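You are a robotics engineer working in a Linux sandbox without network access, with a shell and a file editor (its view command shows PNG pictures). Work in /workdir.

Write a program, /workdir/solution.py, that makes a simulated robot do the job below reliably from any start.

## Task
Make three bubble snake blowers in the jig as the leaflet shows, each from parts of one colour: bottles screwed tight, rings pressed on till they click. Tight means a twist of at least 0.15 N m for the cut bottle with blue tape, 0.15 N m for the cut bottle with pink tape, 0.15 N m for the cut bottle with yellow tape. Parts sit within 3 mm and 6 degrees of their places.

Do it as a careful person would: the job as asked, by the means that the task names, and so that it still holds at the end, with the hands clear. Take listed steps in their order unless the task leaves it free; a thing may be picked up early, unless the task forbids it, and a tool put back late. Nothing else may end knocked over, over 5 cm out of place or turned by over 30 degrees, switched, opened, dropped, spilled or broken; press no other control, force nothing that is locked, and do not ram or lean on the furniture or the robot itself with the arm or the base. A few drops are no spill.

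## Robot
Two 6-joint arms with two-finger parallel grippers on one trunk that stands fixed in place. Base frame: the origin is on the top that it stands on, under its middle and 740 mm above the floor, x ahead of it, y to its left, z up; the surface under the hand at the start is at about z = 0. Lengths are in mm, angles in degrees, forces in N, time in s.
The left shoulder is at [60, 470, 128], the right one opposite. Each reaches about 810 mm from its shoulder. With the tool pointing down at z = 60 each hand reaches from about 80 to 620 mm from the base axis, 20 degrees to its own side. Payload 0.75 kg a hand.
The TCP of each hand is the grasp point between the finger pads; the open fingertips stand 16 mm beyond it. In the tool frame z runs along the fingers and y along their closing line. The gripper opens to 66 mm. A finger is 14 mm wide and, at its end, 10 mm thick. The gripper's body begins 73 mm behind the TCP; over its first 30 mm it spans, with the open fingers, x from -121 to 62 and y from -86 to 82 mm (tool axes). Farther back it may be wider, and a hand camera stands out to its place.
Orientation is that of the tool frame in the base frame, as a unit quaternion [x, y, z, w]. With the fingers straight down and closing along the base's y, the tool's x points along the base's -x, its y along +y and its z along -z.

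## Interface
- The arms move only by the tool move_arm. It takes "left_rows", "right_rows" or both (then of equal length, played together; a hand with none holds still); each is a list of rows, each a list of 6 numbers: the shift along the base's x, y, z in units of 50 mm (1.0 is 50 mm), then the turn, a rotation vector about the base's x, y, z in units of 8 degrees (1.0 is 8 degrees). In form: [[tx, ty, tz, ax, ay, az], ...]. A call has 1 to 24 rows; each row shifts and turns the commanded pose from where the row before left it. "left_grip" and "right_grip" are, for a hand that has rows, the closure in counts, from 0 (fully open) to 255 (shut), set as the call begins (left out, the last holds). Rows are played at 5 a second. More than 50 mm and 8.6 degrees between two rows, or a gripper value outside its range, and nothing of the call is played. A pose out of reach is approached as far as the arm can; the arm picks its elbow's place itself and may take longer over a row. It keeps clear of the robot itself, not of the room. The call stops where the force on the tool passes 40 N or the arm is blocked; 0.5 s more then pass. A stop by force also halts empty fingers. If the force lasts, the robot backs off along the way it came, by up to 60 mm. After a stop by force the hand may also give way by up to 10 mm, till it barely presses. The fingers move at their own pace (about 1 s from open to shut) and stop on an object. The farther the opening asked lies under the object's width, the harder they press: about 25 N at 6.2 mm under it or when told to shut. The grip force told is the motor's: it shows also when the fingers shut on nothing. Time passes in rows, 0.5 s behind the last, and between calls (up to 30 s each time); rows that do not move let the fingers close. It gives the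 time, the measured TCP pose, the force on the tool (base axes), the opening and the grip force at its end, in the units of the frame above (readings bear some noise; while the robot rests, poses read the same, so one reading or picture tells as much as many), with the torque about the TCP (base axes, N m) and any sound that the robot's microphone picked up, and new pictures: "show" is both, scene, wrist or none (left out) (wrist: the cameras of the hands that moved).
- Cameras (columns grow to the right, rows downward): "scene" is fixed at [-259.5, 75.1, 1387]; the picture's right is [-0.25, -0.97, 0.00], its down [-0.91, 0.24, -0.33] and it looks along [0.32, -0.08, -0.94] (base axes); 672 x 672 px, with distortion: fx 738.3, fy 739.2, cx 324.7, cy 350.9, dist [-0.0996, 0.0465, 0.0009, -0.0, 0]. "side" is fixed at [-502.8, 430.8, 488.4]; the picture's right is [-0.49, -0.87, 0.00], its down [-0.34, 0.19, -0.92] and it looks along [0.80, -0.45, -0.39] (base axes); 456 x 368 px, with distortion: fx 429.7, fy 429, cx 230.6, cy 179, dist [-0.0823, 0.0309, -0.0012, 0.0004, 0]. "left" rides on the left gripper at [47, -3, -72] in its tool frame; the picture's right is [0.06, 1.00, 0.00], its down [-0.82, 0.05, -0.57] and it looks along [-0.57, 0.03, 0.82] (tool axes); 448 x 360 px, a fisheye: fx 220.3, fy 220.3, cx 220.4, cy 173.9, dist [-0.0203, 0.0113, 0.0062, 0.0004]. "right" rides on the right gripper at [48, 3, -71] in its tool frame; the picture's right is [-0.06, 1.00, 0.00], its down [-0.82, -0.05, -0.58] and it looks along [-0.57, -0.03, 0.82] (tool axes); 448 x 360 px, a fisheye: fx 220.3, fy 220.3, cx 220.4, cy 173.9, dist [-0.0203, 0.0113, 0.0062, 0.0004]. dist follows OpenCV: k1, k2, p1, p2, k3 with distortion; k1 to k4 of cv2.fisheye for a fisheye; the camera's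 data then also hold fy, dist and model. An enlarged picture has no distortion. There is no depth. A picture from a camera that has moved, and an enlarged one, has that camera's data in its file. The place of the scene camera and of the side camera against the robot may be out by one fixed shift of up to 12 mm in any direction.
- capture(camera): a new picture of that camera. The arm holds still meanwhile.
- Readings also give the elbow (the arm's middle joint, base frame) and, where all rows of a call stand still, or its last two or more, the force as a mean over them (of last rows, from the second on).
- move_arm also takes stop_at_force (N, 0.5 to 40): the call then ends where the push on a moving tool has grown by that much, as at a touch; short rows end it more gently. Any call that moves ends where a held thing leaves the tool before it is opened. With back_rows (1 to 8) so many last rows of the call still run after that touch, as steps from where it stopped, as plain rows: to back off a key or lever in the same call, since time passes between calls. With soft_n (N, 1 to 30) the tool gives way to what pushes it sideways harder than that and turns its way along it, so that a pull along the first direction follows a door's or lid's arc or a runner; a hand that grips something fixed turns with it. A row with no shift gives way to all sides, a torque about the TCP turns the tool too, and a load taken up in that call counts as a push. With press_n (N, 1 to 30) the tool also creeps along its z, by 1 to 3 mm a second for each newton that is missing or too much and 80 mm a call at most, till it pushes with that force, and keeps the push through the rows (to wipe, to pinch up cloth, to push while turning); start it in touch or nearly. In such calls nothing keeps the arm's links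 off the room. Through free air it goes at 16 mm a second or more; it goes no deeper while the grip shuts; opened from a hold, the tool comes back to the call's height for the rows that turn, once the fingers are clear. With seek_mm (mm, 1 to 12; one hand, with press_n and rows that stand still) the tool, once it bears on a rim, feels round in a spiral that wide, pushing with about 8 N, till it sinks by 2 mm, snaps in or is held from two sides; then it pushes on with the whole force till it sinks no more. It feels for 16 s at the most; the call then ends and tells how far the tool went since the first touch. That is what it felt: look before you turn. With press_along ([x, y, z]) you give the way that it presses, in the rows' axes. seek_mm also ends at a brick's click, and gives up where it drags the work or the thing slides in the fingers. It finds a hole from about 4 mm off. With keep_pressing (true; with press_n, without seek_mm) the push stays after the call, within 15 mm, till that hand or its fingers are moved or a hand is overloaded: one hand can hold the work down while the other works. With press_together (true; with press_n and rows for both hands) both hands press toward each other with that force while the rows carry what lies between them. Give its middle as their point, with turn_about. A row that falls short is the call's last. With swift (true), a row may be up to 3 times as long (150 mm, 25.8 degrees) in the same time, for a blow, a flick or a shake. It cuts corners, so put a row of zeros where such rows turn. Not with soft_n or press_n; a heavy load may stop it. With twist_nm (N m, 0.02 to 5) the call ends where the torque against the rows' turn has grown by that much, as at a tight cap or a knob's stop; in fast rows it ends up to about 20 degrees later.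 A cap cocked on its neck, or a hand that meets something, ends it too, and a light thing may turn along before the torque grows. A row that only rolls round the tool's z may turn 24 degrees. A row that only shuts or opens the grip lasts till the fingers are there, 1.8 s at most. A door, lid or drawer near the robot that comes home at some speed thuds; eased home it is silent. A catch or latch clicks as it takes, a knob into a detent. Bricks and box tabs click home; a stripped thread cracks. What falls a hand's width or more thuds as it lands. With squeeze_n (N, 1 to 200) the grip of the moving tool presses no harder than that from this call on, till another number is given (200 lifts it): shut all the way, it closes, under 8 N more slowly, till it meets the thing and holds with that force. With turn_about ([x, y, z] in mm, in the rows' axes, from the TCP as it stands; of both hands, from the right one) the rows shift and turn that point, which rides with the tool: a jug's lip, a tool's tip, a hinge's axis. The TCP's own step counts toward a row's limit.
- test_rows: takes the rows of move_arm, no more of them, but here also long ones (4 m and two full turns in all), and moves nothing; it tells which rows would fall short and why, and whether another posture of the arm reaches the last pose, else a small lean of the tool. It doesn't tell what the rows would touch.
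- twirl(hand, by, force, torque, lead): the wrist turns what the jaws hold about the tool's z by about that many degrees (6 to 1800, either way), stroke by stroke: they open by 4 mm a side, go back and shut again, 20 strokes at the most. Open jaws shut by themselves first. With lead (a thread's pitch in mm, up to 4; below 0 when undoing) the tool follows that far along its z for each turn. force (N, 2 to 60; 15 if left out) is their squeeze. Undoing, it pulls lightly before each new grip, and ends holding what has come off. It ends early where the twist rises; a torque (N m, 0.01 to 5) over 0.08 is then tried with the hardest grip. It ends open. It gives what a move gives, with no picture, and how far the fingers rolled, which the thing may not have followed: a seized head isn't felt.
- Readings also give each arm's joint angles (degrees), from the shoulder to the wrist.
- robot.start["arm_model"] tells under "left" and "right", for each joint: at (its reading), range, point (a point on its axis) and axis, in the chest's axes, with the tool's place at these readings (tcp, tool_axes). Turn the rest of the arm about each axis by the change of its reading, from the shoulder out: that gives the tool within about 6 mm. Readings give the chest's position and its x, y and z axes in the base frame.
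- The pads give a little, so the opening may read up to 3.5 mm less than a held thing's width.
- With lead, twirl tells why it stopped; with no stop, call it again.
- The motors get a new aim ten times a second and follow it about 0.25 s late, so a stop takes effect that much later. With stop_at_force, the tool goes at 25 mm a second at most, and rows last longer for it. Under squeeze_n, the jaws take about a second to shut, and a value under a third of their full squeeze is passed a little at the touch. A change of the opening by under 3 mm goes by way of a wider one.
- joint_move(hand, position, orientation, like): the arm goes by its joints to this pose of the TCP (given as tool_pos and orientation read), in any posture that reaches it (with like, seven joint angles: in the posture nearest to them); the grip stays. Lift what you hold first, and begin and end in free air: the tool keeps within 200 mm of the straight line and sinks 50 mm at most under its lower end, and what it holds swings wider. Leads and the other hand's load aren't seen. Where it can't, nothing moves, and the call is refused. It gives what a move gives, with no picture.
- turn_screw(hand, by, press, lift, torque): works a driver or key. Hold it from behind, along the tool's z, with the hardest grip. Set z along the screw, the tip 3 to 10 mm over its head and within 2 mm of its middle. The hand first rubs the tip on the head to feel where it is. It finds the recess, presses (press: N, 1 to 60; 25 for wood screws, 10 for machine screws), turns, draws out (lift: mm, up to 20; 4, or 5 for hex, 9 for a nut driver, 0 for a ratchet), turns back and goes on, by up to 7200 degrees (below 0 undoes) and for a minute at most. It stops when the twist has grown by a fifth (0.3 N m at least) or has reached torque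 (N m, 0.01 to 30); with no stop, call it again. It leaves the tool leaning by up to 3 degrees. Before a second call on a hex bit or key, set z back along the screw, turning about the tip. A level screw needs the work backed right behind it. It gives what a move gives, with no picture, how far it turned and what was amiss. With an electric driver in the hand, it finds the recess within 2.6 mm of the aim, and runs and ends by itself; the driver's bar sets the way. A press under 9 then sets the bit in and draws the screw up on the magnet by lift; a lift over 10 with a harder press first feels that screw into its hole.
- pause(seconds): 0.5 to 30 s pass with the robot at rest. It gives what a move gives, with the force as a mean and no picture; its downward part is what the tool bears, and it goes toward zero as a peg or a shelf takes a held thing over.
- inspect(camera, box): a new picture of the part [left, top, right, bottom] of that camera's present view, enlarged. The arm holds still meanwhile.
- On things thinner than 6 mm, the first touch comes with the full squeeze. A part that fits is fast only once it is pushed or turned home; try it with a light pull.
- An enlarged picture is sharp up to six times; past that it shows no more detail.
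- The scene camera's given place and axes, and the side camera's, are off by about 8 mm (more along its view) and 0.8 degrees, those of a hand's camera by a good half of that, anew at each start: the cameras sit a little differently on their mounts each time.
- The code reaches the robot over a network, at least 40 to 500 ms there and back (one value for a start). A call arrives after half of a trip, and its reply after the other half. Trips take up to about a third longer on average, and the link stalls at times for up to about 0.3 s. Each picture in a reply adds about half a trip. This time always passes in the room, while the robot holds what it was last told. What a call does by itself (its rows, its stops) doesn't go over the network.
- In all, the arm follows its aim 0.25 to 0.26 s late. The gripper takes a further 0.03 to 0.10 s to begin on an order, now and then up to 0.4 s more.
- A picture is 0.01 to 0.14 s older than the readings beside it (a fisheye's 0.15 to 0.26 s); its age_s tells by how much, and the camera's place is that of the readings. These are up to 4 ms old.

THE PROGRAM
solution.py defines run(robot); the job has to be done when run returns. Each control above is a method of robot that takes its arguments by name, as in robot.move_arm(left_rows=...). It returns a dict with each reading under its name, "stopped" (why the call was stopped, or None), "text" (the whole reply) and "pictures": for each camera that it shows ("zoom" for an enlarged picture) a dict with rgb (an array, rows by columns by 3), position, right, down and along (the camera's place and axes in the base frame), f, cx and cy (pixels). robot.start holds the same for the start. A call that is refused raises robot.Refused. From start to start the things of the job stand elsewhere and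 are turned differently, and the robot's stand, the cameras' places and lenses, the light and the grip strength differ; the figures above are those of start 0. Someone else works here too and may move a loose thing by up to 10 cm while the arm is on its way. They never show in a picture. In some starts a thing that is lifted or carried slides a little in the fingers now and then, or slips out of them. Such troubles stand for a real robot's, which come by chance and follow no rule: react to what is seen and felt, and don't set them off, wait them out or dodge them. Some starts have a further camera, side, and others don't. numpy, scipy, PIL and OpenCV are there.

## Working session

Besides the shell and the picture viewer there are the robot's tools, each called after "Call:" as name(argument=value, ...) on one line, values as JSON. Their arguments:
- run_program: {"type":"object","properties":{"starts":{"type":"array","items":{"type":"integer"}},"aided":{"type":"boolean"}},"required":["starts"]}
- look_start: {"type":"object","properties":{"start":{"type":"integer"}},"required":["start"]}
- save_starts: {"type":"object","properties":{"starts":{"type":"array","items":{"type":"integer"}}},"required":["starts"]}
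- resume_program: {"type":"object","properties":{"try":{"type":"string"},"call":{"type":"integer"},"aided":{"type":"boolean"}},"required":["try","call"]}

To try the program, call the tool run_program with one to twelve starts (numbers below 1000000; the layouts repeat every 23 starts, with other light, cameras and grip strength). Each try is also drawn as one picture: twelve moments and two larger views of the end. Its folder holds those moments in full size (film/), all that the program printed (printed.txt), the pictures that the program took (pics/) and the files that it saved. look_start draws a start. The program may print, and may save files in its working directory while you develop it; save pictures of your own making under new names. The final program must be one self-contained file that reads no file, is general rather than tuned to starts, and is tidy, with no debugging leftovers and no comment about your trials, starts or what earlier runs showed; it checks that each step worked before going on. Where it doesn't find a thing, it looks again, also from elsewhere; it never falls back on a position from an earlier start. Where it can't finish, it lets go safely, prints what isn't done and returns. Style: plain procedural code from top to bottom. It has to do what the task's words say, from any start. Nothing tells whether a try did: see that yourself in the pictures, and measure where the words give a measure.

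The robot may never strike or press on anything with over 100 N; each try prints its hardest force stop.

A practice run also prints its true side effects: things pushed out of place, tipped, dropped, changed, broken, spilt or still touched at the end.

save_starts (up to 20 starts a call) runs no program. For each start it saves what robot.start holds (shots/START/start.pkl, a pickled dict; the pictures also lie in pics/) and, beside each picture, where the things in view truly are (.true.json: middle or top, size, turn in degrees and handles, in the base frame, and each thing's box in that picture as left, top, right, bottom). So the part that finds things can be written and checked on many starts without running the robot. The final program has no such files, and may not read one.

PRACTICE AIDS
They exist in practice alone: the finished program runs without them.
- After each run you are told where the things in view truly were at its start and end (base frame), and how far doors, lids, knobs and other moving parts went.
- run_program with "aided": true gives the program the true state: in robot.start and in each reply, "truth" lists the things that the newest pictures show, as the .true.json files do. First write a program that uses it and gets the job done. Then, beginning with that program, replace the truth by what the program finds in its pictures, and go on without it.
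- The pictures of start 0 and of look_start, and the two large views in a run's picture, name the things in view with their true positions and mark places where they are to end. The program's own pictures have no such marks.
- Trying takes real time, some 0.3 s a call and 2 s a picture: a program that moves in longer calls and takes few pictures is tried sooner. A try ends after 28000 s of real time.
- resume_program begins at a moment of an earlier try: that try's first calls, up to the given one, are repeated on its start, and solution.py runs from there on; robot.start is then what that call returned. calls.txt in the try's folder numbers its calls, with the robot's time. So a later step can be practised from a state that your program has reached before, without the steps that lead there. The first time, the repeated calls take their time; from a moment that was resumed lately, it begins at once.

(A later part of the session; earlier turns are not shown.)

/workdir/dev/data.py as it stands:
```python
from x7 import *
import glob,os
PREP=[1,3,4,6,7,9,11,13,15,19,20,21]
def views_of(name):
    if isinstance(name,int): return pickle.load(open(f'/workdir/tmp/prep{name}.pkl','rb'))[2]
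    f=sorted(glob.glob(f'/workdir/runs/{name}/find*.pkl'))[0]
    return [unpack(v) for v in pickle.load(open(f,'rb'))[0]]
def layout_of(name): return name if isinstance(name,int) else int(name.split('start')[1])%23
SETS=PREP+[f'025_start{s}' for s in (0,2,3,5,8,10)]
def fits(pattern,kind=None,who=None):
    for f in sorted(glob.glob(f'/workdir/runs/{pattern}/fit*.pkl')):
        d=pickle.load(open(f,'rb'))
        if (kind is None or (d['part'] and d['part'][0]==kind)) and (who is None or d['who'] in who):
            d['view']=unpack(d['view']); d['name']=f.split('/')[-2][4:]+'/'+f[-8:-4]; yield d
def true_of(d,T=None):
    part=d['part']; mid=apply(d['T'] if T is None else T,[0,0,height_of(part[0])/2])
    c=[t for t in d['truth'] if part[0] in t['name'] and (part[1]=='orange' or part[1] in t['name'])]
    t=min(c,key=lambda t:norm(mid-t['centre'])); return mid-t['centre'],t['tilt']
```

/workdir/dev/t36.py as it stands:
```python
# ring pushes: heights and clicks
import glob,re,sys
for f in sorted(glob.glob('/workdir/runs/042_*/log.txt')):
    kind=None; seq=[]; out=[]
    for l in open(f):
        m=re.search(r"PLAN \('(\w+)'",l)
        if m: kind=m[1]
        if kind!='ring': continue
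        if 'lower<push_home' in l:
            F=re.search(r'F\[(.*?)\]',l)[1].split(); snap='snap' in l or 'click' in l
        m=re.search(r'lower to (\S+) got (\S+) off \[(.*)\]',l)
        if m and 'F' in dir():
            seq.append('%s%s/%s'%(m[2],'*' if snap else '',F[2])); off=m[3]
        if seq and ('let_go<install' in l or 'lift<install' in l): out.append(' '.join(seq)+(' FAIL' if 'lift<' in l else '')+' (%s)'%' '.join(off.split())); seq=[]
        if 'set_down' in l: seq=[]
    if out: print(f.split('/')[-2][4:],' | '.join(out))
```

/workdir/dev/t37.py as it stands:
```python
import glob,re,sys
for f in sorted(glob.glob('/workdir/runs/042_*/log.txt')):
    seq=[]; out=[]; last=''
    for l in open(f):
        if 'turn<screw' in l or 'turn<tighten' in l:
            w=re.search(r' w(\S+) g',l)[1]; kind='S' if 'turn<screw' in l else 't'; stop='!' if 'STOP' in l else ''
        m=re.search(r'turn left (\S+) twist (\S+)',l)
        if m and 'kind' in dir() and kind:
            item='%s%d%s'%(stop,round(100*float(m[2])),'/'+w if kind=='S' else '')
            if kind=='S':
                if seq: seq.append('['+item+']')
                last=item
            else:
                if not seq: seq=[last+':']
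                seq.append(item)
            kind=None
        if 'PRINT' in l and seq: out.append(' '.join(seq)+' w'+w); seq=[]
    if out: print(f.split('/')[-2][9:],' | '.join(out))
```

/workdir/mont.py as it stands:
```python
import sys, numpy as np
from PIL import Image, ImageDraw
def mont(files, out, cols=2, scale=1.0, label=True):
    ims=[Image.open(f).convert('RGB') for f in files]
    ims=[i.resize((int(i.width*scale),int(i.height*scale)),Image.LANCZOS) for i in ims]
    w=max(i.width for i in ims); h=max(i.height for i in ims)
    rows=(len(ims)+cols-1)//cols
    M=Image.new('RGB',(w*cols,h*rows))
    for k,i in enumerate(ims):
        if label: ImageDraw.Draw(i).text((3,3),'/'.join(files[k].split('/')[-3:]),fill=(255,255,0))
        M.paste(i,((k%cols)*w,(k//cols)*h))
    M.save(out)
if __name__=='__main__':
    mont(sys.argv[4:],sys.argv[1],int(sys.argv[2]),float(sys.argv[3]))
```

```bash
cd /workdir; cat src/i_skills.py
```

```text
# ---------------------------------------------------------------- looking closely

def camera_of(arm):
    return forward(arm['hand'], arm['q']) @ arm['on_tool'] @ arm['mount']


def outline_of(thing):
    """Solids that hold a whole thing."""
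    return [tube(50, 116, 24, ''), tube(0, 50, 14, '', top=24)] if thing['part'][0] == 'bottle' else SHAPES[thing['part']]


def zoom(job, arm, point, radius):
    """The hand camera's enlarged view of what lies within radius of a point, once the arm has come to rest."""
    drive(job, {arm['hand']: []}, touching=True)
    lens = dict(arm['lens'], T=camera_of(arm))
    size = np.array(lens['blind'].shape[::-1])
    half = np.clip(radius * scale_at(lens, point), 35, size.min() / 2 - 1)
    centre = np.clip(project(lens, point), half, size - 1 - half)
    reply = job['robot'].inspect(camera=arm['hand'], box=[int(edge) for edge in np.r_[centre - half, centre + half]])
    view = hand_view(arm, arm['reply'], reply['pictures']['zoom'])
    arm['on_tool'] = view['on_tool']
    mask_fingers(arm, view)
    return view


def behind(shape, T):
    """A test for the points that a shape hides."""
    return lambda view, X: first_hit(shape, apply(inv(T), eye_of(view)), apply(inv(T), X), -.3)[0] < .99


def behind_bearer(kind, seat):
    """A test for the points of a part at its seat that its socket or its cup hides."""
    if kind not in ('mouthpiece', 'valve'):
        return None
    return behind(SOCKET if kind == 'mouthpiece' else shape_of('mouthpiece', ''), seat @ shift(z=-SEATS[kind]))


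def around(T, distance):
    """A pose and four more to either side of it."""
    return [T] + [shift(*point) @ T for point in circle(distance, 0, 4)]


def right_way_round(view, T):
    """A hood's pose, told from its turned-over twin: its top is rough cloth, its inside smooth."""
    facing = unit(eye_of(view) - T[:3, 3]) @ T[:3, 2]
    near = T if facing > 0 else turned_over('hood', T)
    pixels = project(view, apply(near, np.vstack([circle(radius, 22, 3 * radius) for radius in range(4, 21, 2)])))
    seen = shown(view, pixels)
    if abs(facing) < .4 or seen.mean() < .4:
        return T
    fine, coarse = (np.log(blurred(view, round(size * scale_at(view, T[:3, 3]), 1)).max(-1) + 20) for size in (.2, .7))
    return near if np.median(np.abs(sample(fine - coarse, pixels))[seen]) > .018 else turned_over('hood', near)


def find_closely(job, arm, part, starts, spread, hidden=None, least=.34):
    """The pose of a part that is near one of the start poses, or None if it is not there."""
    shape, ribbed = SHAPES[part], part[0] == 'bottle'
    middle, extent = (UP * 85, 30) if ribbed else middle_of(shape)
    view = zoom(job, arm, apply(starts[0], middle), 1.1 * extent + 11)
    if arm['held'] and arm['held']['part'] != part:
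        mask_out(view, outline_of(arm['held']), arm['held']['T'], 3)
    best, merit = None, least
    for start in starts:
        for reach in (6, 3):
            T, support = fit([view], shape + RIBS * ribbed, start, spread, reach, hidden)
            match = overlap(view, shape, T)[0]
            score = max(2.5 * support, (match + 2.5 * support) / 2) if ribbed else (match + support) / 2
            score -= .03 * max(0, norm(apply(T, middle) - apply(start, middle)) - 9)
            if score > merit:
                best, merit = T, score + .02
        if merit > .68:
            break
    return right_way_round(view, best) if part[0] == 'hood' and best is not None else best


def measure_in_hand(job, arm):
    """Find how the held part lies in the fingers, between which it may have slid or swung; False if it isn't seen."""
    drive(job, {arm['hand']: []}, touching=True)
    thing, tool = arm['held'], tool_of(arm)
    x, y, z = tool[:3, :3].T
    slides = [(0, 0, 0), (0, 8, 0), (0, -8, 0), (7, 0, 0), (-7, 0, 0)] + [(0, 0, angle) for angle in (9, -9, 17, -17, 26, -26)]
    starts = [nudge(thing['T'], np.r_[a * x + b * z, angle * y], apply(tool, PADS)) for a, b, angle in slides]
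    axes = np.kron(np.eye(2), tool[:3, :3])

    def dented(_, X):
        return norm(X[:, None] - apply(tool, [[0, 24, 8], [0, -24, 8]]), axis=-1).min(1) < 24

    spread = axes @ np.diag(np.square([3, 2, 3, 1, 2.5, 3])) @ axes.T
    T = find_closely(job, arm, thing['part'], starts, spread, dented if thing['part'][0] == 'bottle' else None)
    if not holding(arm):
        raise RuntimeError('the %s has slipped out of the fingers' % name_of(thing))
    if T is not None:
        thing['T'], arm['grip'] = T, inv(tool_of(arm)) @ T
    return T is not None


# ---------------------------------------------------------------- picking up and putting down

SQUEEZES = {'mouthpiece': 20, 'valve': 12, 'bottle': 10, 'hood': 12, 'ring': 20}


def name_of(thing):
    return '%s %s' % thing['part'][::-1]


def holding(arm):
    return arm['held'] is not None and -7 < arm['width'] - arm['span'] < 2.5


def lose(job, arm, thing):
    """Note that a thing's place is no longer known."""
    forget(job, thing)
    job['lost'] = arm, centre_of(thing)
    if thing.get('handled') and thing['part'][0] != 'bottle':
        job['fallen'].add(thing['part'])


def take_hold(job, arm, thing, span):
    arm.update(held=thing, span=span, grip=inv(tool_of(arm)) @ thing['T'])
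    thing['handled'] = True
    set_fingers(job, arm, 0, SQUEEZES[thing['part'][0]])
    if not holding(arm):
        raise RuntimeError('the fingers did not close on the %s' % name_of(thing))


def pick(job, move):
    """Look at a thing from just above and lift it; False if it has shifted so far that the move needs new thought."""
    arm, thing = move['arm'], move['thing']
    kind, planned = thing['part'][0], thing['T']
    send_home(job, other_arm(job, arm))
    set_fingers(job, arm, opening_for(move['width']))
    travel(job, arm, shift(z=RISES[kind]) @ planned @ move['grasp'])
    spread = [5, 5, 2, .3, .3, 5] if lean(planned) < 1e-3 else [5, 5, 2, 3, 3, 3]
    T = find_closely(job, arm, thing['part'], around(planned, 8), spread)
    if T is None:
        lose(job, arm, thing)
        raise RuntimeError('the %s is not where it was' % name_of(thing))
    tool = T @ move['grasp']
    if norm(tool[:3, 3] - (planned @ move['grasp'])[:3, 3]) > 9 or T[:3, 2] @ planned[:3, 2] < 0:
        thing['T'] = tidied(T)
        return False
    thing['T'] = T
    settle(job, arm, shift(z=RISES[kind] - 12) @ tool, within=3)
    settle(job, arm, tool, within=1.3)
    if norm(tool_of(arm)[:3, 3] - tool[:3, 3]) > 5:
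        lift(job, arm, RISES[kind])
        raise RuntimeError('the fingers did not get down round the %s' % name_of(thing))
    take_hold(job, arm, thing, move['width'])
    lift(job, arm, RISES[kind])
    return True


def lift(job, arm, height):
    """Raise the hand straight up, by as much of the height as it reaches."""
    goals = [shift(z=share * height) @ tool_of(arm) for share in (1, .8, .6, .4)]
    glide(job, arm, next((goal for goal in goals if joints_for(arm, goal) is not None), goals[-1]), 8)


def let_go(job, arm):
    """Ease off, open the fingers and lift the hand."""
    kind = arm['held']['part'][0]
    drive(job, {arm['hand']: [arm['q']]}, touching=True)
    arm['held'] = None
    set_fingers(job, arm, min(66, max(arm['span'], arm['width']) + 12))
    lift(job, arm, RISES[kind])


def bring_over(job, arm, seat):
    """Take the held part over its seat and measure it there; False if it isn't seen."""
    travel(job, arm, shift(z=RISES[arm['held']['part'][0]] - 2) @ seat @ inv(arm['grip']))
    return measure_in_hand(job, arm)


def hold_over(job, arm, seat, height):
    settle(job, arm, shift(z=height) @ seat @ inv(arm['grip']), arm['grip'][:3, 3])


def height_over(arm, seat):
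    return arm['held']['T'][2, 3] - seat[2, 3]


def lower(job, arm, seat, height):
    """Aim the held part at a height over its seat; gives the height it has got to."""
    glide(job, arm, shift(z=height) @ seat @ inv(arm['grip']), 3, touching=True)
    return height_over(arm, seat)


def set_down(job, arm, place):
    """Put the held part on the table, and look where it has come to rest."""
    thing = arm['held']
    bring_over(job, arm, place)
    hold_over(job, arm, place, 10)
    for height in (3, -3):
        lower(job, arm, place, height)
    place = shift(*(thing['T'] - place)[:2, 3], -lowest(thing['part'][0], place)) @ place
    let_go(job, arm)
    T = find_closely(job, arm, thing['part'], around(place, 8), [5, 5, 2, 1, 1, 4])
    if T is None:
        lose(job, arm, thing)
    else:
        thing['T'] = tidied(T)


# ---------------------------------------------------------------- screwing a bottle in

ROLL = 140  # how far the wrist rolls to either side
PRESS = dict(press_n=4, press_along=[0, 0, -1])  # keeps the mouthpiece down in its socket


def roll_left(hand, q):
    """How far the wrist can still roll clockwise."""
    return ROLL + SIDE[hand] * q[5]


def twist_of(arm):
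    """The torque against a clockwise turn of the hand."""
    return -read_pose(arm['reply'], arm['hand'])[:3, 2] @ arm['reply'][arm['hand'] + '_ft_torque']


def upright_at(arm, point, angle=0.):
    """The pose of the upright hand with its pads at a point, turned clockwise by an angle."""
    return pointing(point, bearing(-tool_of(arm)[:3, 0]) - angle) @ shift(*-PADS)


def turn(job, arm, seat, angle, step, **options):
    """Turn the hand clockwise about the axis of a seat, at its present height."""
    point = np.r_[seat[:2, 3], apply(tool_of(arm), PADS)[2]]
    angles = np.linspace(0, angle, int(np.ceil(abs(angle) / step)) + 1)[1:]
    return drive(job, {arm['hand']: [reaching(arm, upright_at(arm, point, a)) for a in angles]}, **options)


def open_wide(job, arm):
    """Opening ends the push of a pressing hand, and with it the aim's lead."""
    arm['held'] = None
    set_fingers(job, arm, 62)
    arm['lead'] = np.zeros(6)


def wind_back(job, arm, bottle, seat):
    """Take a new grip on the bottle with the wrist at the start of its roll."""
    point = apply(seat, UP * (GRIP_HEIGHTS['bottle'] + 2))
    open_wide(job, arm)
    glide(job, arm, upright_at(arm, point + 12 * UP))
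    turn(job, arm, seat, roll_left(arm['hand'], arm['q']) - 2 * ROLL, 8)
    settle(job, arm, upright_at(arm, point), within=1.5)
    bottle['T'] = seat
    take_hold(job, arm, bottle, arm['span'])


def tighten(job, arm, seat):
    """Turn on in small steps; True once the twist has twice been well over what is asked.

    The light squeeze lets the fingers slip before the thread would strip."""
    twists = [0.]
    while len(twists) < (20 if max(twists[-4:]) > .13 else 9) and roll_left(arm['hand'], arm['q']) > -14:
        turn(job, arm, seat, 2, 1, **PRESS)
        twists.append(twist_of(arm))
        if min(twists[-1], max(twists[:-1])) > .2:
            return True
    return False


def screw(job, arm, seat):
    """Turn the held bottle down its thread, stroke by stroke, and let go of it once it is tight."""
    bottle, turned = arm['held'], 0.
    for _ in range(30):
        if roll_left(arm['hand'], arm['q']) < 12:
            wind_back(job, arm, bottle, seat)
        before = roll_left(arm['hand'], arm['q'])
        reply = turn(job, arm, seat, min(before, 100), 5, twist_nm=.2, **PRESS)
        tight = (reply['stopped'] or twist_of(arm) > .15) and tighten(job, arm, seat)
        turned += before - roll_left(arm['hand'], arm['q'])
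        if tight:
            print('%s: turned by %.0f degrees, to a twist of %.2f N m' % (name_of(bottle), turned, twist_of(arm)))
            open_wide(job, arm)
            lift(job, arm, 55)
            return True
        if turned > 1400:
            break
    return False


# ---------------------------------------------------------------- fitting a part

# heights over the seat: where a part is still free, what the hand then aims at in turn, and where the part is home
ENTRIES = {'mouthpiece': 25, 'valve': 19, 'bottle': 29, 'hood': 25, 'ring': 16}
AIMS = {'mouthpiece': (11, 1, -3, -7), 'valve': (8, 1, -3), 'bottle': (12, 3, -2), 'hood': (12, 0, -5), 'ring': (6, 0, -4, -9, -16, -23)}
HOME = {'mouthpiece': 4, 'valve': 7, 'bottle': 9, 'hood': 5, 'ring': 1.3}
OFFSETS = [(0, 0), (1.3, 0), (-1.3, 0), (0, 1.3), (0, -1.3)]  # of the aim in one attempt after another


def sighting_places(job, arm, goal):
    """Joint angles from which the hand camera sees past the held part to its goal, the best first."""
    held, room = arm['held'], room_gauge(job, arm)
    lens = dict(arm['lens'], T=camera_of(arm), on_tool=arm['on_tool'], width=arm['width'], blind=0 * arm['lens']['blind'])
    mask_fingers(arm, lens)
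    mask_out(lens, outline_of(held), held['T'], 3)
    rim, camera, options = apply(goal, circle(28, 15, 20)), inv(held['T']) @ lens['T'], []
    for distance, rise in itertools.product((20, 35, 50), (15, 30, 55)):
        for offset in circle(distance, ENTRIES[held['part'][0]] + rise, 12):
            T = shift(*offset) @ goal
            share = shown(lens, project(dict(lens, T=T @ camera), rim)).mean()
            options.append(((distance + rise) / 400 - share, joints_for(arm, T @ inv(arm['grip']))))
    return (q for _, q in sorted(options, key=lambda option: option[0]) if q is not None and q[2] > 35 and room(q) > 8)


def sight_seat(job, arm, colour, goal, attempt):
    """Look past the held part at what it goes onto; gives its seat as this hand finds it."""
    kind = arm['held']['part'][0]
    bearer, base = placed(job, BEARERS.get(kind), colour), goal @ shift(z=-SEATS[kind])
    looks = 0
    for looks, q in enumerate(itertools.islice(sighting_places(job, arm, goal), attempt, attempt + 15, 5), 1):
        travel(job, arm, q)
        if bearer:
            T = find_closely(job, arm, bearer['part'], around(bearer['T'], 5), [4, 4, 2, .3, .3, 3],
                             behind_bearer(bearer['part'][0], bearer['T']))
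        else:
            view = zoom(job, arm, goal[:3, 3] + UP * 20, 44)
            mask_out(view, outline_of(arm['held']), arm['held']['T'], 3)
            fits = [fit([view], SOCKET, start, [4, 4, 2, .2, .2, .4], 4) for start in around(base, 5)]
            T = max(((T, support) for T, support in fits if support > .15), key=lambda f: f[1], default=[None])[0]
        if T is not None:
            return shift(*(T - base)[:3, 3]) @ goal
    if kind == 'ring' and looks > 1:  # a hood only lies on its bottle, and can come off again
        lose(job, arm, bearer)
    raise RuntimeError('the place for the %s is not to be seen' % name_of(arm['held']))


def push_home(job, arm, seat):
    """Lower the held part onto its seat, without leaning on it where it catches; gives whether it went home."""
    kind, job['heard'] = arm['held']['part'][0], ''
    for aim in AIMS[kind]:
        height = lower(job, arm, seat, aim)
        clicked = 'snap' in job['heard'] or 'click' in job['heard']
        aside = norm((arm['held']['T'] - seat)[:2, 3]) > 5.5
        if clicked if kind == 'ring' else aim < 4 and height < HOME[kind] and not aside:
            return True
        if aside or height > max(HOME[kind] + 2, aim + (2.5 if push_of(arm) > FRICTION else 8)):
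            break
    return False


def grip_serves(job, move, seat):
    """Whether the held part still lies about as it was picked up, or else the hand has room to make up for it."""
    arm, thing = move['arm'], move['thing']
    if norm(rotvec((arm['grip'] @ move['grasp'])[:3, :3])) < 8:
        return True
    points = place_for(job, thing, seat, move['socket'])['points']
    return strain(arm, thing['part'][0], arm['span'], seat @ inv(arm['grip']), points) < 30


def stays_at(job, arm, thing, seat, least):
    """Look whether a thing that was let go of is at its seat; if it seems not to be, look again from elsewhere."""
    tool, middle = tool_of(arm), centre_of(dict(thing, T=seat))
    for angle in (0, 50, -50):
        q = vantage(job, arm, nudge(tool, np.r_[15 * UP, angle * UP], middle), middle) if angle else None
        if q is not None:
            travel(job, arm, q)
        T = find_closely(job, arm, thing['part'], around(seat, 4), [3, 3, 1.5, 1, 1, 4], behind_bearer(thing['part'][0], seat), least)
        sight = unit(middle - camera_of(arm)[:3, 3])
        if T is not None and norm(np.cross(centre_of(dict(thing, T=T)) - middle, sight)) < 4.5:
            return True
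    return False


def leans(job, arm, valve, seat):
    """Look whether a valve leans in its cup; if it does, its pose is noted."""
    def best_fit(starts, slack):
        return max((fit([view], SHAPES[valve['part']], start, [3, 3, 1.5, slack, slack, 4], reach, behind_bearer('valve', seat))
                    for start in starts for reach in (6, 3)), key=lambda result: result[1])

    middle = apply(seat, 12 * UP)
    view = zoom(job, arm, middle, 25)
    T, support = best_fit([nudge(seat, np.r_[3.5 * side + 4.5 * UP, 38 * np.cross(UP, side)], middle) for side in circle(1, 0, 8)], 4)
    if lean(T) < 20 or support < best_fit(around(seat, 4), 1)[1] + .12:
        return False
    valve['T'] = T
    return True


def install(job, move):
    """Fit the held part to its blower, and check it."""
    arm, thing, colour, goal = move['arm'], move['thing'], move['socket'], move['goal']
    kind = thing['part'][0]
    if kind == 'bottle':
        goal = goal @ spin(2 * ROLL - roll_left(arm['hand'], reaching(arm, goal @ move['grasp'])))
    for attempt, offset in enumerate(OFFSETS):
        seat = sight_seat(job, arm, colour, goal, attempt)
        thing['bound'] = colour, seat
        aim = shift(*levelled(tool_of(arm))[:2, :2] @ offset) @ seat
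        if not bring_over(job, arm, aim) or not grip_serves(job, move, aim):
            raise RuntimeError('the %s has shifted in the fingers' % name_of(thing))
        hold_over(job, arm, aim, ENTRIES[kind])
        if push_home(job, arm, aim) and (kind != 'bottle' or screw(job, arm, seat)):
            break
        lift(job, arm, RISES[kind] - height_over(arm, seat))
    else:
        raise RuntimeError('the %s does not go home' % name_of(thing))
    if arm['held']:
        let_go(job, arm)
    thing['T'] = goal
    seated = kind in ('bottle', 'ring') or stays_at(job, arm, thing, seat, .28)  # the twist or the click has told
    if kind == 'valve' and leans(job, arm, thing, seat) or not seated:
        raise RuntimeError('the %s does not sit right' % name_of(thing))
    thing['socket'] = colour
```

```bash
cd /workdir; cat src/j_job.py; cat dev/harness.py
```

```text
# ---------------------------------------------------------------- the job

def put_away(job, arm):
    """Put the held part down at the free place that suits its grip best."""
    thing, options = arm['held'], []
    kind = thing['part'][0]
    if room_gauge(job, arm)(arm['q']) < 5:
        lift(job, arm, RISES[kind])
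    for place in itertools.chain(*resting_places(job, thing)):
        for rise, heading in itertools.product((0, 8), HEADINGS):
            T = shift(z=rise) @ place['T'] @ spin(heading)
            options.append((strain(arm, kind, arm['span'], T @ inv(arm['grip']), place['points']) + lean(T) / 9 + rise, T))
    cost, T = min(options, key=lambda option: option[0])
    if np.isinf(cost):
        raise RuntimeError('no place to put the %s down' % name_of(thing))
    set_down(job, arm, T)


def look_after(job, arm, thing):
    """Look whether a part that has left the fingers is in its seat.

    A hood or an upright valve is then as good as fitted, a bottle is screwed tight where it stands."""
    kind, (colour, seat) = thing['part'][0], thing.get('bound', (None, None))
    lose(job, arm, thing)
    let_go(job, arm)
    if colour and norm((seat - thing['T'])[:2, 3]) < 35 and stays_at(job, arm, thing, seat, .4 if kind == 'valve' else .52):
        job.update(things=job['things'] + [thing], lost=None, upset=False)
        if kind == 'bottle':
            glide(job, arm, upright_at(arm, apply(seat, UP * (GRIP_HEIGHTS[kind] + RISES[kind]))))
            wind_back(job, arm, thing, seat)
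        tight = kind == 'bottle' and screw(job, arm, seat)
        thing['T'] = seat_of(job, kind, colour)
        if tight or kind == 'hood' or kind == 'valve' and not leans(job, arm, thing, seat):
            thing['socket'] = colour


def free_hands(job):
    for arm in job['arms'].values():
        if holding(arm):
            put_away(job, arm)
        elif arm['held']:
            look_after(job, arm, arm['held'])


def open_steps(job):
    """What is not yet done of the leaflet's earliest unfinished step."""
    steps = ([(kind, colour) for colour in SOCKETS if not placed(job, kind, colour)] for kind in PROFILES)
    return next(filter(None, steps), [])


def advance(job):
    """Put right what a mishap has left, then move one part."""
    free_hands(job)
    if job['lost'] or job['upset'] or any(part_for(*step) in missing(job) for step in open_steps(job)):
        search(job)
    move = plan(job, open_steps(job))
    if np.isinf(move['cost']):
        job['upset'] = True
        raise RuntimeError('no way to fit a %s' % open_steps(job)[0][0])
    poses = [T @ move['grasp'] for T in (move['thing']['T'], move['goal'])]
    try:
        if not pick(job, move):
            return
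        if move['socket']:
            install(job, move)
        else:
            set_down(job, move['arm'], move['goal'])
    except RuntimeError:
        move['arm']['failed'] += poses
        raise


def assemble(job):
    """Work through the leaflet till all is done, or the same trouble keeps coming back."""
    troubles = []
    for _ in range(70):
        try:
            advance(job)
        except (RuntimeError, job['robot'].Refused) as trouble:
            print(trouble)
            troubles.append(str(trouble))
        if not open_steps(job) or troubles and troubles.count(troubles[-1]) > 3:
            return


def clear_hands(job):
    for step in (free_hands, free_hands, go_home):
        try:
            step(job)
        except (RuntimeError, job['robot'].Refused) as trouble:
            print(trouble)


def run(robot):
    job = new_job(robot)
    survey(job)
    assemble(job)
    clear_hands(job)
    undone = ['%s %s' % (colour, kind) for kind in PROFILES for colour in SOCKETS if not placed(job, kind, colour)]
    print('Not done: ' + ', '.join(undone) if undone else 'All three blowers are assembled.')
import pickle, time, sys, os, traceback
np.set_printoptions(precision=1, suppress=True, linewidth=220)
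LOG = None; SPY = None
def log(*a):
    global LOG
    LOG = LOG or open('log.txt', 'w')
    _print(*a, file=LOG, flush=True)
_print = print
def print(*a):
    log('PRINT', *a)
    if not str(a[0]).endswith('N m'): _print('%.0fs' % SPY.t, *a)
def show_T(T): return '%s lean %s yaw %.1f' % (T[:3, 3], np.degrees(T[:2, 2]), bearing(T[:2, 0]))
class Spy:
    def __init__(s, robot, n=0):
        global SPY
        s.r, s.n, s.start, s.Refused, s.truth, s.pics, s.t = robot, n, robot.start, robot.Refused, [], 0, 0; SPY = s
    def __getattr__(s, name):
        f = getattr(s.r, name)
        def call(**kw):
            r = f(**kw); s.n += 1
            who = sys._getframe(1); chain = []
            while who and len(chain) < 4 and who.f_code.co_name != 'run':
                if who.f_code.co_name not in ('drive', 'wrapped', 'glide'): chain.append(who.f_code.co_name)
                who = who.f_back
            hands = [h for h in SIDE if h + '_rows' in kw or kw.get('hand') == h]
            args = {k: (len(v) if k.endswith('_rows') and isinstance(v, list) else v) for k, v in kw.items() if v != 'none' and k not in ('hand', 'press_along', 'box')}
            out = ''.join(' | %s F%s Tq%s w%.1f g%.0f' % (np.array(r[h + '_tool_pos']), np.array(r[h + '_contact_force']).round().astype(int), r[h + '_ft_torque'], r[h + '_gripper_width'], r[h + '_grip_force']) for h in hands)
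            more = {k: v for k, v in r.items() if not k.startswith(('left', 'right', 'chest', 'stopped')) and k not in ('t', 'pictures', 'truth', 'text', 'taken') and 'times; it' not in k}
            s.t = r.get('t', s.t); s.pics += len(r.get('pictures') or ())
            log('#%d %.0fs' % (s.n, s.t), '<'.join(chain[:2]), name if name != 'move_arm' else '', ' '.join('%s=%s' % x for x in args.items()), out, 'STOP ' + r['stopped'][:110] if r.get('stopped') else '', more or '')
            if r.get('pictures'): s.truth = r.get('truth') or []
            return r
        return call
def checkpoint(job):
    robot = job['robot']; job['robot'] = None
    for arm in job['arms'].values(): arm['reply'] = {k: v for k, v in arm['reply'].items() if k != 'pictures'}; arm['lens'] = dict(arm['lens'], rgb=None, cache={}, blind=arm['lens']['blind'].astype(np.uint8))
    pickle.dump((job, robot.n), open('ck_%d.pkl' % robot.n, 'wb')); job['robot'] = robot
    log('CHECKPOINT call', robot.n)
def restore(robot, path):
    job, n = pickle.load(open(path, 'rb')); job['robot'] = Spy(robot, n)
    return job
def watch(name, describe, before=None):
    f = globals()[name]
    def wrapped(*a, **k):
        if before: before(*a, **k)
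        r = f(*a, **k); text = describe(r, *a, **k)
        if text: log('   ', text)
        return r
    globals()[name] = wrapped
def pack(view): return dict(view, cache={}, rgb=cv2.imencode('.png', view['rgb'])[1], blind=cv2.imencode('.png', (view['blind'] * 255).astype(np.uint8))[1])
def versus(part, T):
    mid = apply(T, [0, 0, height_of(part[0]) / 2])
    c = [t for t in SPY.truth if part[0] in t['name'] and (part[1] == 'orange' or part[1] in t['name'])]
    if not c: return ''
    t = min(c, key=lambda t: norm(mid - t['centre']))
    return 'TRUE %s tilt %d err %s' % (np.array(t['centre']).astype(int), t['tilt'], mid - t['centre'])
def overlay(view, shape, T, hidden, name):
    im = view['rgb'][..., ::-1].copy()
    P = apply(T, visible_edges(shape, apply(inv(T), eye_of(view)), 1.2)[0])
    if hidden: P = P[~hidden(view, P)]
    px = project(view, P)
    for p, ok in zip(px, shown(view, px)):
        if np.abs(p).max() < 2000: cv2.circle(im, (int(p[0] * 16), int(p[1] * 16)), 10, (0, 255, 0) if ok else (0, 0, 255), -1, cv2.LINE_AA, 4)
    cv2.imwrite(name + '.jpg', im, [cv2.IMWRITE_JPEG_QUALITY, 80])
FITS = []
def d_fit(r, views, shape, prior, spread, reach, hidden=None):
    if len(views) == 1 and views[0].get('model') != 'fisheye':
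        if FITS and FITS[0]['n'] != SPY.n: FITS.clear()
        FITS.append(dict(n=SPY.n, view=views[0], shape=shape, prior=prior, spread=spread, reach=reach, hidden=hidden, T=r[0], sup=r[1]))
        if shape is SOCKET and len(FITS) == 5: return report(max(FITS, key=lambda f: f['sup']), None, 'sight_seat', True)
def report(f, part, who, ok):
    name, T, prior = 'fit%04d' % SPY.n, f['T'], FITS[0]['prior']
    overlay(f['view'], f['shape'], T, f['hidden'], name)
    pickle.dump(dict(view=pack(f['view']), part=part, shape=None if part else f['shape'], prior=prior, starts=[g['prior'] for g in FITS if g['reach'] > 3], spread=f['spread'], reach=f['reach'], T=T, truth=SPY.truth, who=who, ok=ok), open(name + '.pkl', 'wb'))
    return '%s %s %s %s n%d sup %.2f match %.2f moved %s %s -> %s %s' % (name, who, '-'.join(part or ['socket']), 'ok' if ok else 'NONE', len(FITS), f['sup'], overlap(f['view'], SHAPES[part], T)[0] if part else 0, T[:3, 3] - prior[:3, 3], rotvec(T[:3, :3] @ prior[:3, :3].T), show_T(T), versus(part, T) if part else '')
def d_close(r, job, arm, part, *a, **k):
    return report(next((f for f in FITS if f['T'] is r), FITS[0] if r is None else dict(FITS[0], T=r)), part, sys._getframe(2).f_code.co_name, r is not None)
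watch('fit', d_fit)
watch('find_closely', d_close)
watch('settle', lambda r, job, arm, goal, point=(0, 0, 0), within=0: 'settle miss %s %s' % (apply(tool_of(arm), point) - apply(goal, point), rotvec(tool_of(arm)[:3, :3] @ goal[:3, :3].T)))
watch('travel', lambda r, job, arm, goal, **k: 'travel miss %s' % (tool_of(arm)[:3, 3] - (forward(arm['hand'], goal) @ shift(*tcp_offset(arm)) if np.ndim(goal) == 1 else goal)[:3, 3]))
watch('plan', lambda r, job, steps: 'PLAN none' if np.isinf(r['cost']) else 'PLAN %s at %s cost %.1f %s tilt %.0f socket %s -> %s cpu %.0f' % (r['thing']['part'], show_T(r['thing']['T']), r['cost'], r['arm']['hand'], 180 - lean(r['thing']['T'] @ r['grasp']), r['socket'], show_T(r['goal']), time.process_time()), lambda job, steps: checkpoint(job))
watch('lower', lambda r, job, arm, seat, h: 'lower to %.1f got %.1f off %s' % (h, r, arm['held']['T'][:2, 3] - seat[:2, 3]))
watch('turn', lambda r, job, arm, seat, *a, **k: 'turn left %.0f twist %.2f off %s' % (roll_left(arm['hand'], arm['q']), twist_of(arm), apply(tool_of(arm), PADS) - seat[:3, 3]))
watch('stays_at', lambda r, job, arm, thing, seat, least: 'STAYS %s %s' % (r, name_of(thing)))
watch('leans', lambda r, job, arm, thing, seat: 'LEANS %s %s' % (r, versus(thing['part'], thing['T'])))
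def d_find(r, views, wanted, known, hints=(), fallen=()):
    pickle.dump(([pack(v) for v in views], list(wanted), known, r), open('find%04d.pkl' % SPY.n, 'wb'))
    return 'FOUND of %d: ' % len(wanted) + '; '.join('%s %s l%.0f m%.2f' % (name_of(t), centre_of(t).round(), lean(t['T']), t['merit']) for t in r)
watch('find_parts', d_find)
watch('calibrate', lambda r, arms, views: 'calibrated %s %s' % (r, [a['offsets'] for a in arms.values()]))
_run = run
def run(robot):
    try:
        if os.path.exists('/workdir/RESUME'):
            job = restore(robot, open('/workdir/RESUME').read().strip()); assemble(job); clear_hands(job)
        else: _run(Spy(robot))
    except BaseException:
        log('CRASH', traceback.format_exc()); raise
```

```bash
cd /workdir; grep -n -E "PRINT" runs/043_*/log.txt | grep -v "N m" | cut -c1-150; sed -i "s/042_\*/043_*/" dev/t36.py dev/t37.py; python3 dev/t37.py; python3 dev/t36.py
```

```text
runs/043_start400/log.txt:1045:PRINT All three blowers are assembled.
runs/043_start401/log.txt:939:PRINT the fingers did not get down round the blue ring
runs/043_start401/log.txt:988:PRINT All three blowers are assembled.
runs/043_start402/log.txt:159:PRINT the yellow mouthpiece is not where it was
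runs/043_start402/log.txt:1060:PRINT the blue ring has shifted in the fingers
runs/043_start402/log.txt:1132:PRINT All three blowers are assembled.
runs/043_start403/log.txt:692:PRINT the place for the yellow hood is not to be seen
runs/043_start403/log.txt:1033:PRINT All three blowers are assembled.
runs/043_start404/log.txt:119:PRINT the yellow mouthpiece is not where it was
runs/043_start404/log.txt:153:PRINT the fingers did not get down round the yellow mouthpiece
runs/043_start404/log.txt:1126:PRINT All three blowers are assembled.
runs/043_start405/log.txt:126:PRINT the fingers did not close on the yellow mouthpiece
runs/043_start405/log.txt:950:PRINT All three blowers are assembled.
runs/043_start406/log.txt:380:PRINT the orange valve is not where it was
runs/043_start406/log.txt:1068:PRINT All three blowers are assembled.
runs/043_start407/log.txt:999:PRINT All three blowers are assembled.
runs/043_start408/log.txt:79:PRINT the yellow mouthpiece has shifted in the fingers
runs/043_start408/log.txt:461:PRINT the orange valve is not where it was
runs/043_start408/log.txt:1152:PRINT All three blowers are assembled.
runs/043_start409/log.txt:138:PRINT the blue mouthpiece does not go home
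runs/043_start409/log.txt:1086:PRINT All three blowers are assembled.
runs/043_start410/log.txt:988:PRINT All three blowers are assembled.
runs/043_start411/log.txt:1031:PRINT All three blowers are assembled.
400 !-1/46.2: 3 16 37 32 w46.6 | !-1/46.9: 18 37 42 w47.0 | !-2/45.4: 5 14 27 38 w45.3
401 !-2/47.0: 8 22 34 w47.0 | !-1/46.7: 11 18 39 31 w46.6 | !-4/45.2: 3 10 23 33 w46.0
402 33/46.9: 15 11 13 24 40 w47.0 | !2/47.6: 6 8 26 30 w47.7 | !-1/47.5: 15 15 17 11 9 15 19 24 29 w47.3
403 !-3/47.2: 22 37 w47.5 | !1/47.4: 12 27 27 w47.6 | !2/46.7: 7 17 39 38 w47.0
404 !-1/45.1: 2 4 18 32 25 w47.0 | !-2/45.4: 7 9 30 45 w47.0 | !-4/46.3: 6 22 31 w46.9
405 !1/46.6: 6 19 28 33 w47.2 | !0/46.9: 7 16 33 38 w47.4 | !-4/47.0: 8 7 26 30 w47.0
406 !3/46.7: 26 36 w46.8 | !3/46.8: 26 41 w47.1 | !-3/45.4: 5 20 47 47 w44.8
407 !-2/46.9: 4 6 21 37 w47.1 | !7/47.0: 32 38 w47.0 | !-4/46.9: 12 29 48 w47.0
408 !0/46.8: 8 29 31 w47.0 | !1/46.9: 10 15 32 35 w47.0 | !-3/45.5: 6 12 12 16 15 13 16 25 22 w47.6
409 !3/46.6: 23 31 w47.1 | !-3/46.6: 6 25 30 w47.0 | !0/46.9: 17 32 9 9 6 20 w47.1
410 !-2/47.3: 3 9 14 14 28 28 w46.9 | !-1/45.3: 6 8 29 29 w45.0 | !-2/46.6: 21 29 w46.9
411 !0/46.8: 7 14 16 27 24 w46.7 | !-2/46.8: 15 15 17 14 2 20 27 w47.1 | !-3/46.7: 23 28 w46.7
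start400 7.0/0 0.5/5 -0.5*/10 (0.9 0.1) | 5.4/2 1.1/3 -1.3*/8 (0.4 -1.3) | 3.1/2 0.2/1 -7.3/2 -9.3/0 -19.0/3 -20.7*/7 (-1.7 -0.)
start401 5.0/4 0.1*/6 (-0.3 0.4) | 4.6/3 0.1*/12 (-0.3 0.) | 4.9/4 0.7*/7 (-0.6 1.3)
start402 10.5/5 4.9/13 FAIL (-0.2 0.7) | 8.1/9 1.0/4 -0.6*/13 (0.9 1.6) | 8.4/2 1.7/5 1.7/3 0.3*/15 (0.5 1.1) | 4.6/9 4.3/7 4.3/13 FAIL (-0.3 0.9) | 8.6/6 0.5/5 -0.2*/6 (0.4 -0.7)
start403 4.8/3 -0.1*/6 (-0.8 -0.8) | 9.0/9 FAIL (1.4 0.7) | 8.4/3 5.3/2 -0.9*/5 (-0.8 -0.8) | 3.9/2 1.7/4 0.8*/1 (0.6 0.4)
start404 7.5/4 0.5/3 -1.4*/12 (0.5 1.5) | 8.8/3 6.2/10 FAIL (1. 0.8) | 8.7/6 5.5/14 FAIL (1.2 1.2) | 3.8/3 1.3*/10 (-1.4 -1.5) | 5.1/2 0.9*/10 (-0.1 1.1)
start405 9.7/8 FAIL (-0.2 -0.6) | 8.6/6 4.7/4 -0.7*/12 (0.3 1.) | 4.6/3 1.6*/8 (0.3 0.1) | 9.4/7 4.3/11 FAIL (-0.5 0.2) | 10.4/7 0.5*/9 (0.7 1.)
start406 5.7/3 3.6/2 2.8*/13 (-0.7 0.) | 8.4/11 7.9/8 6.8/10 FAIL (-0.1 -0.8) | 9.7/5 8.8/6 FAIL (-0.2 0.5) | 6.2/4 -0.8*/9 (-1.6 0.1) | 10.3/4 0.9/5 0.1*/6 (-0.2 2.1)
start407 5.6/2 1.9/5 1.2*/12 (-1.1 0.5) | 10.1/6 9.7/4 FAIL (0.2 -0.3) | 10.5/6 0.7*/0 (-0.9 -0.5) | 9.6/2 1.3/4 0.7/4 0.2*/12 (0.2 2.2)
start408 7.9/6 -1.0*/6 (0.2 0.3) | 3.1/6 2.5/3 0.5*/10 (-0.1 -0.4) | 9.6/4 8.7/6 FAIL (-0.3 0.4) | 9.5/4 -0.1*/4 (0.3 0.9)
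start409 7.7/6 1.5/4 0.5/7 -1.6*/18 (-0.1 0.9) | 5.6/2 0.5*/5 (-0.4 0.2) | 3.7/4 0.1*/11 (1.2 -0.5)
start410 7.5/9 -0.8*/10 (0.2 0.4) | 2.4/5 0.1*/8 (0.5 0.3) | 9.0/12 FAIL (-0.2 1.6) | 5.9/2 -0.3*/10 (-1.7 0.2)
start411 10.0/6 2.1*/6 (-1. 0.6) | 9.9/4 4.1/13 FAIL (-1.5 -1.3) | 10.6/6 -0.7*/12 (1. -0.2) | 4.2/4 0.5*/7 (-1. -0.3)
```

```bash
cd /workdir; awk '/PLAN/{n++} n>=1 && n<=4' runs/043_start409/log.txt | grep -E "PLAN|lower to|fit0|PRINT" | cut -c1-230 | head -80
```

```text
    PLAN ('mouthpiece', 'blue') at [335.7  84.   -1. ] lean [0. 0.] yaw 0.1 cost 5.2 right tilt 30 socket blue -> [302.5   8.8  11.7] lean [-0. -0.] yaw 30.7 cpu 75
    fit0014 pick mouthpiece-blue ok n2 sup 0.53 match 0.94 moved [0.7 0.5 0.8] [ 0.5 -0.7  0. ] -> [336.4  84.5  -0.2] lean [-0.7 -0.5] yaw 0.1 
    fit0023 sight_seat socket ok n5 sup 0.25 match 0.00 moved [ 0.1 -0.8  0.4] [ 0.5 -0.4 -0.2] -> [302.6   8.   -0.4] lean [-0.4 -0.5] yaw 30.5 
    fit0028 measure_in_hand mouthpiece-blue ok n2 sup 0.57 match 0.93 moved [ 0.7 -0.6  3.5] [-0.2 -0.4  1.4] -> [300.9   6.9  63.9] lean [-0.6  0.2] yaw 32.3 
    lower to 11.0 got 9.7 off [-1.1 -0.4]
    lower to 1.0 got 8.1 off [-0.8  0.1]
    fit0037 sight_seat socket ok n5 sup 0.26 match 0.00 moved [ 0.3 -1.1  1.2] [-0.  -0.7 -0.3] -> [302.8   7.7   0.3] lean [-0.7  0. ] yaw 30.3 
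    fit0041 measure_in_hand mouthpiece-blue ok n2 sup 0.57 match 0.93 moved [0.  0.  0.4] [-0.6  0.   0.3] -> [304.8   7.9  65.9] lean [-0.7  0.1] yaw 30.9 
    lower to 11.0 got 10.0 off [-1.1 -0.2]
    lower to 1.0 got 7.4 off [-0.5  2. ]
    fit0050 sight_seat socket ok n5 sup 0.29 match 0.00 moved [ 0.4 -1.1  0.9] [ 0.  -0.7 -0.4] -> [302.9   7.7   0.1] lean [-0.7 -0.1] yaw 30.3 
    fit0054 measure_in_hand mouthpiece-blue ok n2 sup 0.57 match 0.93 moved [ 0.4 -0.1  0.4] [-0.1 -0.3 -0.2] -> [305.9   7.6  64.8] lean [-0.9 -0.4] yaw 30.1 
    lower to 11.0 got 9.4 off [-0.1 -1.8]
    lower to 1.0 got 7.2 off [-0.1 -0.4]
    fit0066 sight_seat socket ok n5 sup 0.26 match 0.00 moved [ 0.1 -0.8  0.8] [ 0.4 -0.4 -0.3] -> [302.6   8.   -0. ] lean [-0.4 -0.4] yaw 30.4 
    fit0070 measure_in_hand mouthpiece-blue ok n2 sup 0.60 match 0.93 moved [ 0.8 -0.9  0.9] [-1.3 -1.7  2.5] -> [306.2   6.6  62.1] lean [-1.9  1. ] yaw 33.1 
    lower to 11.0 got 9.7 off [-0.1  0.5]
    lower to 1.0 got 8.5 off [-0.7  3.3]
    fit0085 sight_seat socket ok n5 sup 0.30 match 0.00 moved [ 0.4 -1.2  1.1] [ 0.  -0.6 -0.4] -> [302.9   7.6   0.3] lean [-0.7 -0.1] yaw 30.3 
    fit0089 measure_in_hand mouthpiece-blue ok n2 sup 0.59 match 0.93 moved [ 0.1 -1.2  0.5] [-1.8 -1.   0.9] -> [303.9   6.5  66.3] lean [-1.6  1. ] yaw 31.2 
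    lower to 11.0 got 9.5 off [-0.2 -0.7]
    lower to 1.0 got 7.0 off [0.1 0.7]
PRINT the blue mouthpiece does not go home
    fit0099 measure_in_hand mouthpiece-blue ok n2 sup 0.60 match 0.93 moved [ 0.4 -1.4  0.2] [-2.2 -0.1 -0.1] -> [120.3  -1.5  48.4] lean [-0.5  1.8] yaw 40.0 
    lower to 3.0 got 3.1 off [-1.6  0.6]
    lower to -3.0 got -1.4 off [-2.1 -0.1]
    fit0110 set_down mouthpiece-blue ok n2 sup 0.47 match 0.92 moved [-0.4  1.3 -2.3] [ 0.5 -0.9  5.8] -> [117.6   1.1  -2.3] lean [-0.9 -0.5] yaw 45.8 
    PLAN ('mouthpiece', 'blue') at [117.6   1.1  -2.3] lean [0. 0.] yaw 45.8 cost 5.9 right tilt 15 socket blue -> [302.5   8.8  11.7] lean [-0. -0.] yaw 30.7 cpu 93
    fit0115 pick mouthpiece-blue ok n2 sup 0.60 match 0.94 moved [-1.2  0.3 -0.9] [ 0.1 -0.5 19.6] -> [116.4   1.4  -3.3] lean [-0.5 -0.2] yaw 65.4 
    fit0125 sight_seat socket ok n5 sup 0.26 match 0.00 moved [-0.1  0.2  0.5] [ 0.  -0.5 -0. ] -> [302.4   9.   -0.4] lean [-0.5 -0.1] yaw 30.6 
    fit0130 measure_in_hand mouthpiece-blue ok n2 sup 0.57 match 0.92 moved [ 0.2 -0.7  0.7] [ 0.5 -0.7 -0. ] -> [303.1   8.8  62.8] lean [-0.8 -0.6] yaw 30.5 
    lower to 11.0 got 9.9 off [-1.  -1.6]
    lower to 1.0 got 2.1 off [0.4 0.2]
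    fit0140 stays_at mouthpiece-blue ok n2 sup 0.71 match 0.89 moved [-0.2 -0.7  0.1] [-0.8 -0.3 -0.6] -> [302.2   8.2  12.4] lean [-0.3  0.8] yaw 30.0 
    PLAN ('mouthpiece', 'yellow') at [445.8 -12.1  -1. ] lean [0. 0.] yaw 23.6 cost 5.8 right tilt 30 socket yellow -> [ 304.9 -201.2   11.6] lean [-0. -0.] yaw 30.7 cpu 99
    fit0145 pick mouthpiece-yellow ok n2 sup 0.60 match 0.95 moved [-0.2 -2.8  1.9] [-0.3 -1.3 -1.5] -> [445.7 -14.9   0.9] lean [-1.3  0.3] yaw 22.1 
    fit0154 sight_seat socket ok n5 sup 0.29 match 0.00 moved [-0.6 -1.5  1.5] [-0.  -0.6 -0.4] -> [ 304.3 -202.7    0.5] lean [-0.7  0. ] yaw 30.3 
    fit0159 measure_in_hand mouthpiece-yellow ok n2 sup 0.62 match 0.95 moved [ 0.2 -0.6  1.2] [0.6 0.3 0.5] -> [ 306.6 -202.5   64.1] lean [-0.3 -1.1] yaw 30.7 
    lower to 11.0 got 12.8 off [-1.3 -0. ]
    lower to 1.0 got 2.2 off [-0.6  0. ]
    fit0175 stays_at mouthpiece-yellow ok n2 sup 0.65 match 0.86 moved [-0.9 -0.2 -0.2] [-1.  -0.4 -0.8] -> [ 303.4 -202.9   13. ] lean [-0.4  0.9] yaw 29.8 
    PLAN ('mouthpiece', 'pink') at [299.8 419.2  -1.2] lean [0. 0.] yaw 0.1 cost 6.2 left tilt 30 socket pink -> [303.7 -96.2  11.7] lean [-0. -0.] yaw 30.7 cpu 103
    fit0182 pick mouthpiece-pink ok n2 sup 0.49 match 0.94 moved [-0.2 -0.7 -1.2] [-0.5  0.   0.1] -> [299.7 418.5  -2.4] lean [0.  0.5] yaw 0.2 
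    fit0192 sight_seat socket ok n5 sup 0.32 match 0.00 moved [2.4 1.1 3.3] [-1.1  0.3  0.1] -> [306.  -95.1   2.4] lean [0.2 1.1] yaw 30.7 
    fit0196 measure_in_hand mouthpiece-pink ok n2 sup 0.54 match 0.95 moved [-0.   0.1  1.9] [-0.8 -0.1  0.4] -> [305.6 -96.   54.4] lean [0.4 0.4] yaw 31.5 
    lower to 11.0 got 11.8 off [-0.2 -0.6]
    lower to 1.0 got 2.0 off [ 0.3 -0. ]
    fit0210 stays_at mouthpiece-pink ok n2 sup 0.52 match 0.83 moved [-0.3 -0.6 -0. ] [-0.9  1.1  0.4] -> [305.8 -95.7  14.9] lean [1.  0.9] yaw 31.1 
```

```bash
cd /workdir; python3 mont.py tmp/m.png 3 1 runs/043_start409/fit0014.jpg runs/043_start409/fit0028.jpg runs/043_start409/fit0089.jpg runs/043_start409/fit0110.jpg runs/043_start409/fit0115.jpg runs/043_start409/fit0130.jpg; cat dev/t34.py; ls runs/043_start409 | head -30
```

```text
# regression of find_closely: ctx6 vs new
from data import *
import types,collections
old=types.ModuleType('o'); exec(''.join(open(f).read() for f in sorted(glob.glob('/workdir/tmp/src_ctx6/*.py'))),old.__dict__)
import sol as new
R=collections.defaultdict(list)
for i,d in enumerate(fits(sys.argv[2],who=('pick','measure_in_hand','set_down'))):
    if i%2!=int(sys.argv[1]) or not d['part'] or d['part'][0] in ('bottle','valve') or d['part'][1]=='blue': continue
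    r=[]
    for m in (old,new):
        v=dict(d['view'],cache={}); m.zoom=lambda *a: v
        T=m.find_closely(None,dict(held=None),d['part'],d['starts'],d['spread'])
        r.append((T,0 if T is None else m.overlap(v,m.SHAPES[d['part']],T)[0]))
    if r[0][0] is None or r[1][0] is None:
        print(d['name'],d['who'],d['part'],[x[0] is not None for x in r]); continue
    x=(r[1][1]-r[0][1],norm(centre_of(dict(d,T=r[0][0]))-centre_of(dict(d,T=r[1][0]))),norm(rotvec(r[0][0][:3,:3]@r[1][0][:3,:3].T)))
    R[d['part'][0]].append(x)
    if x[1]>1.2: print(d['name'],d['who'],d['part'],np.round(x,2),[(T-d['prior'])[:3,3].round(1) for T,_ in r])
for k,a in R.items(): a=np.array(a); print(k,len(a),'dmatch %.3f %.3f'%(a[:,0].mean(),a[:,0].min()),'move %.2f %.2f'%(a[:,1].mean(),a[:,1].max()),'turn %.2f %.2f'%(a[:,2].mean(),a[:,2].max()))
calls.txt
ck_110.pkl
ck_140.pkl
ck_175.pkl
ck_210.pkl
ck_243.pkl
ck_281.pkl
ck_318.pkl
ck_369.pkl
ck_395.pkl
ck_452.pkl
ck_484.pkl
ck_544.pkl
ck_577.pkl
ck_606.pkl
ck_639.pkl
ck_670.pkl
ck_700.pkl
ck_9.pkl
film
film.png
find0009.pkl
fit0014.jpg
fit0014.pkl
fit0023.jpg
fit0023.pkl
fit0028.jpg
fit0028.pkl
fit0037.jpg
fit0037.pkl
```

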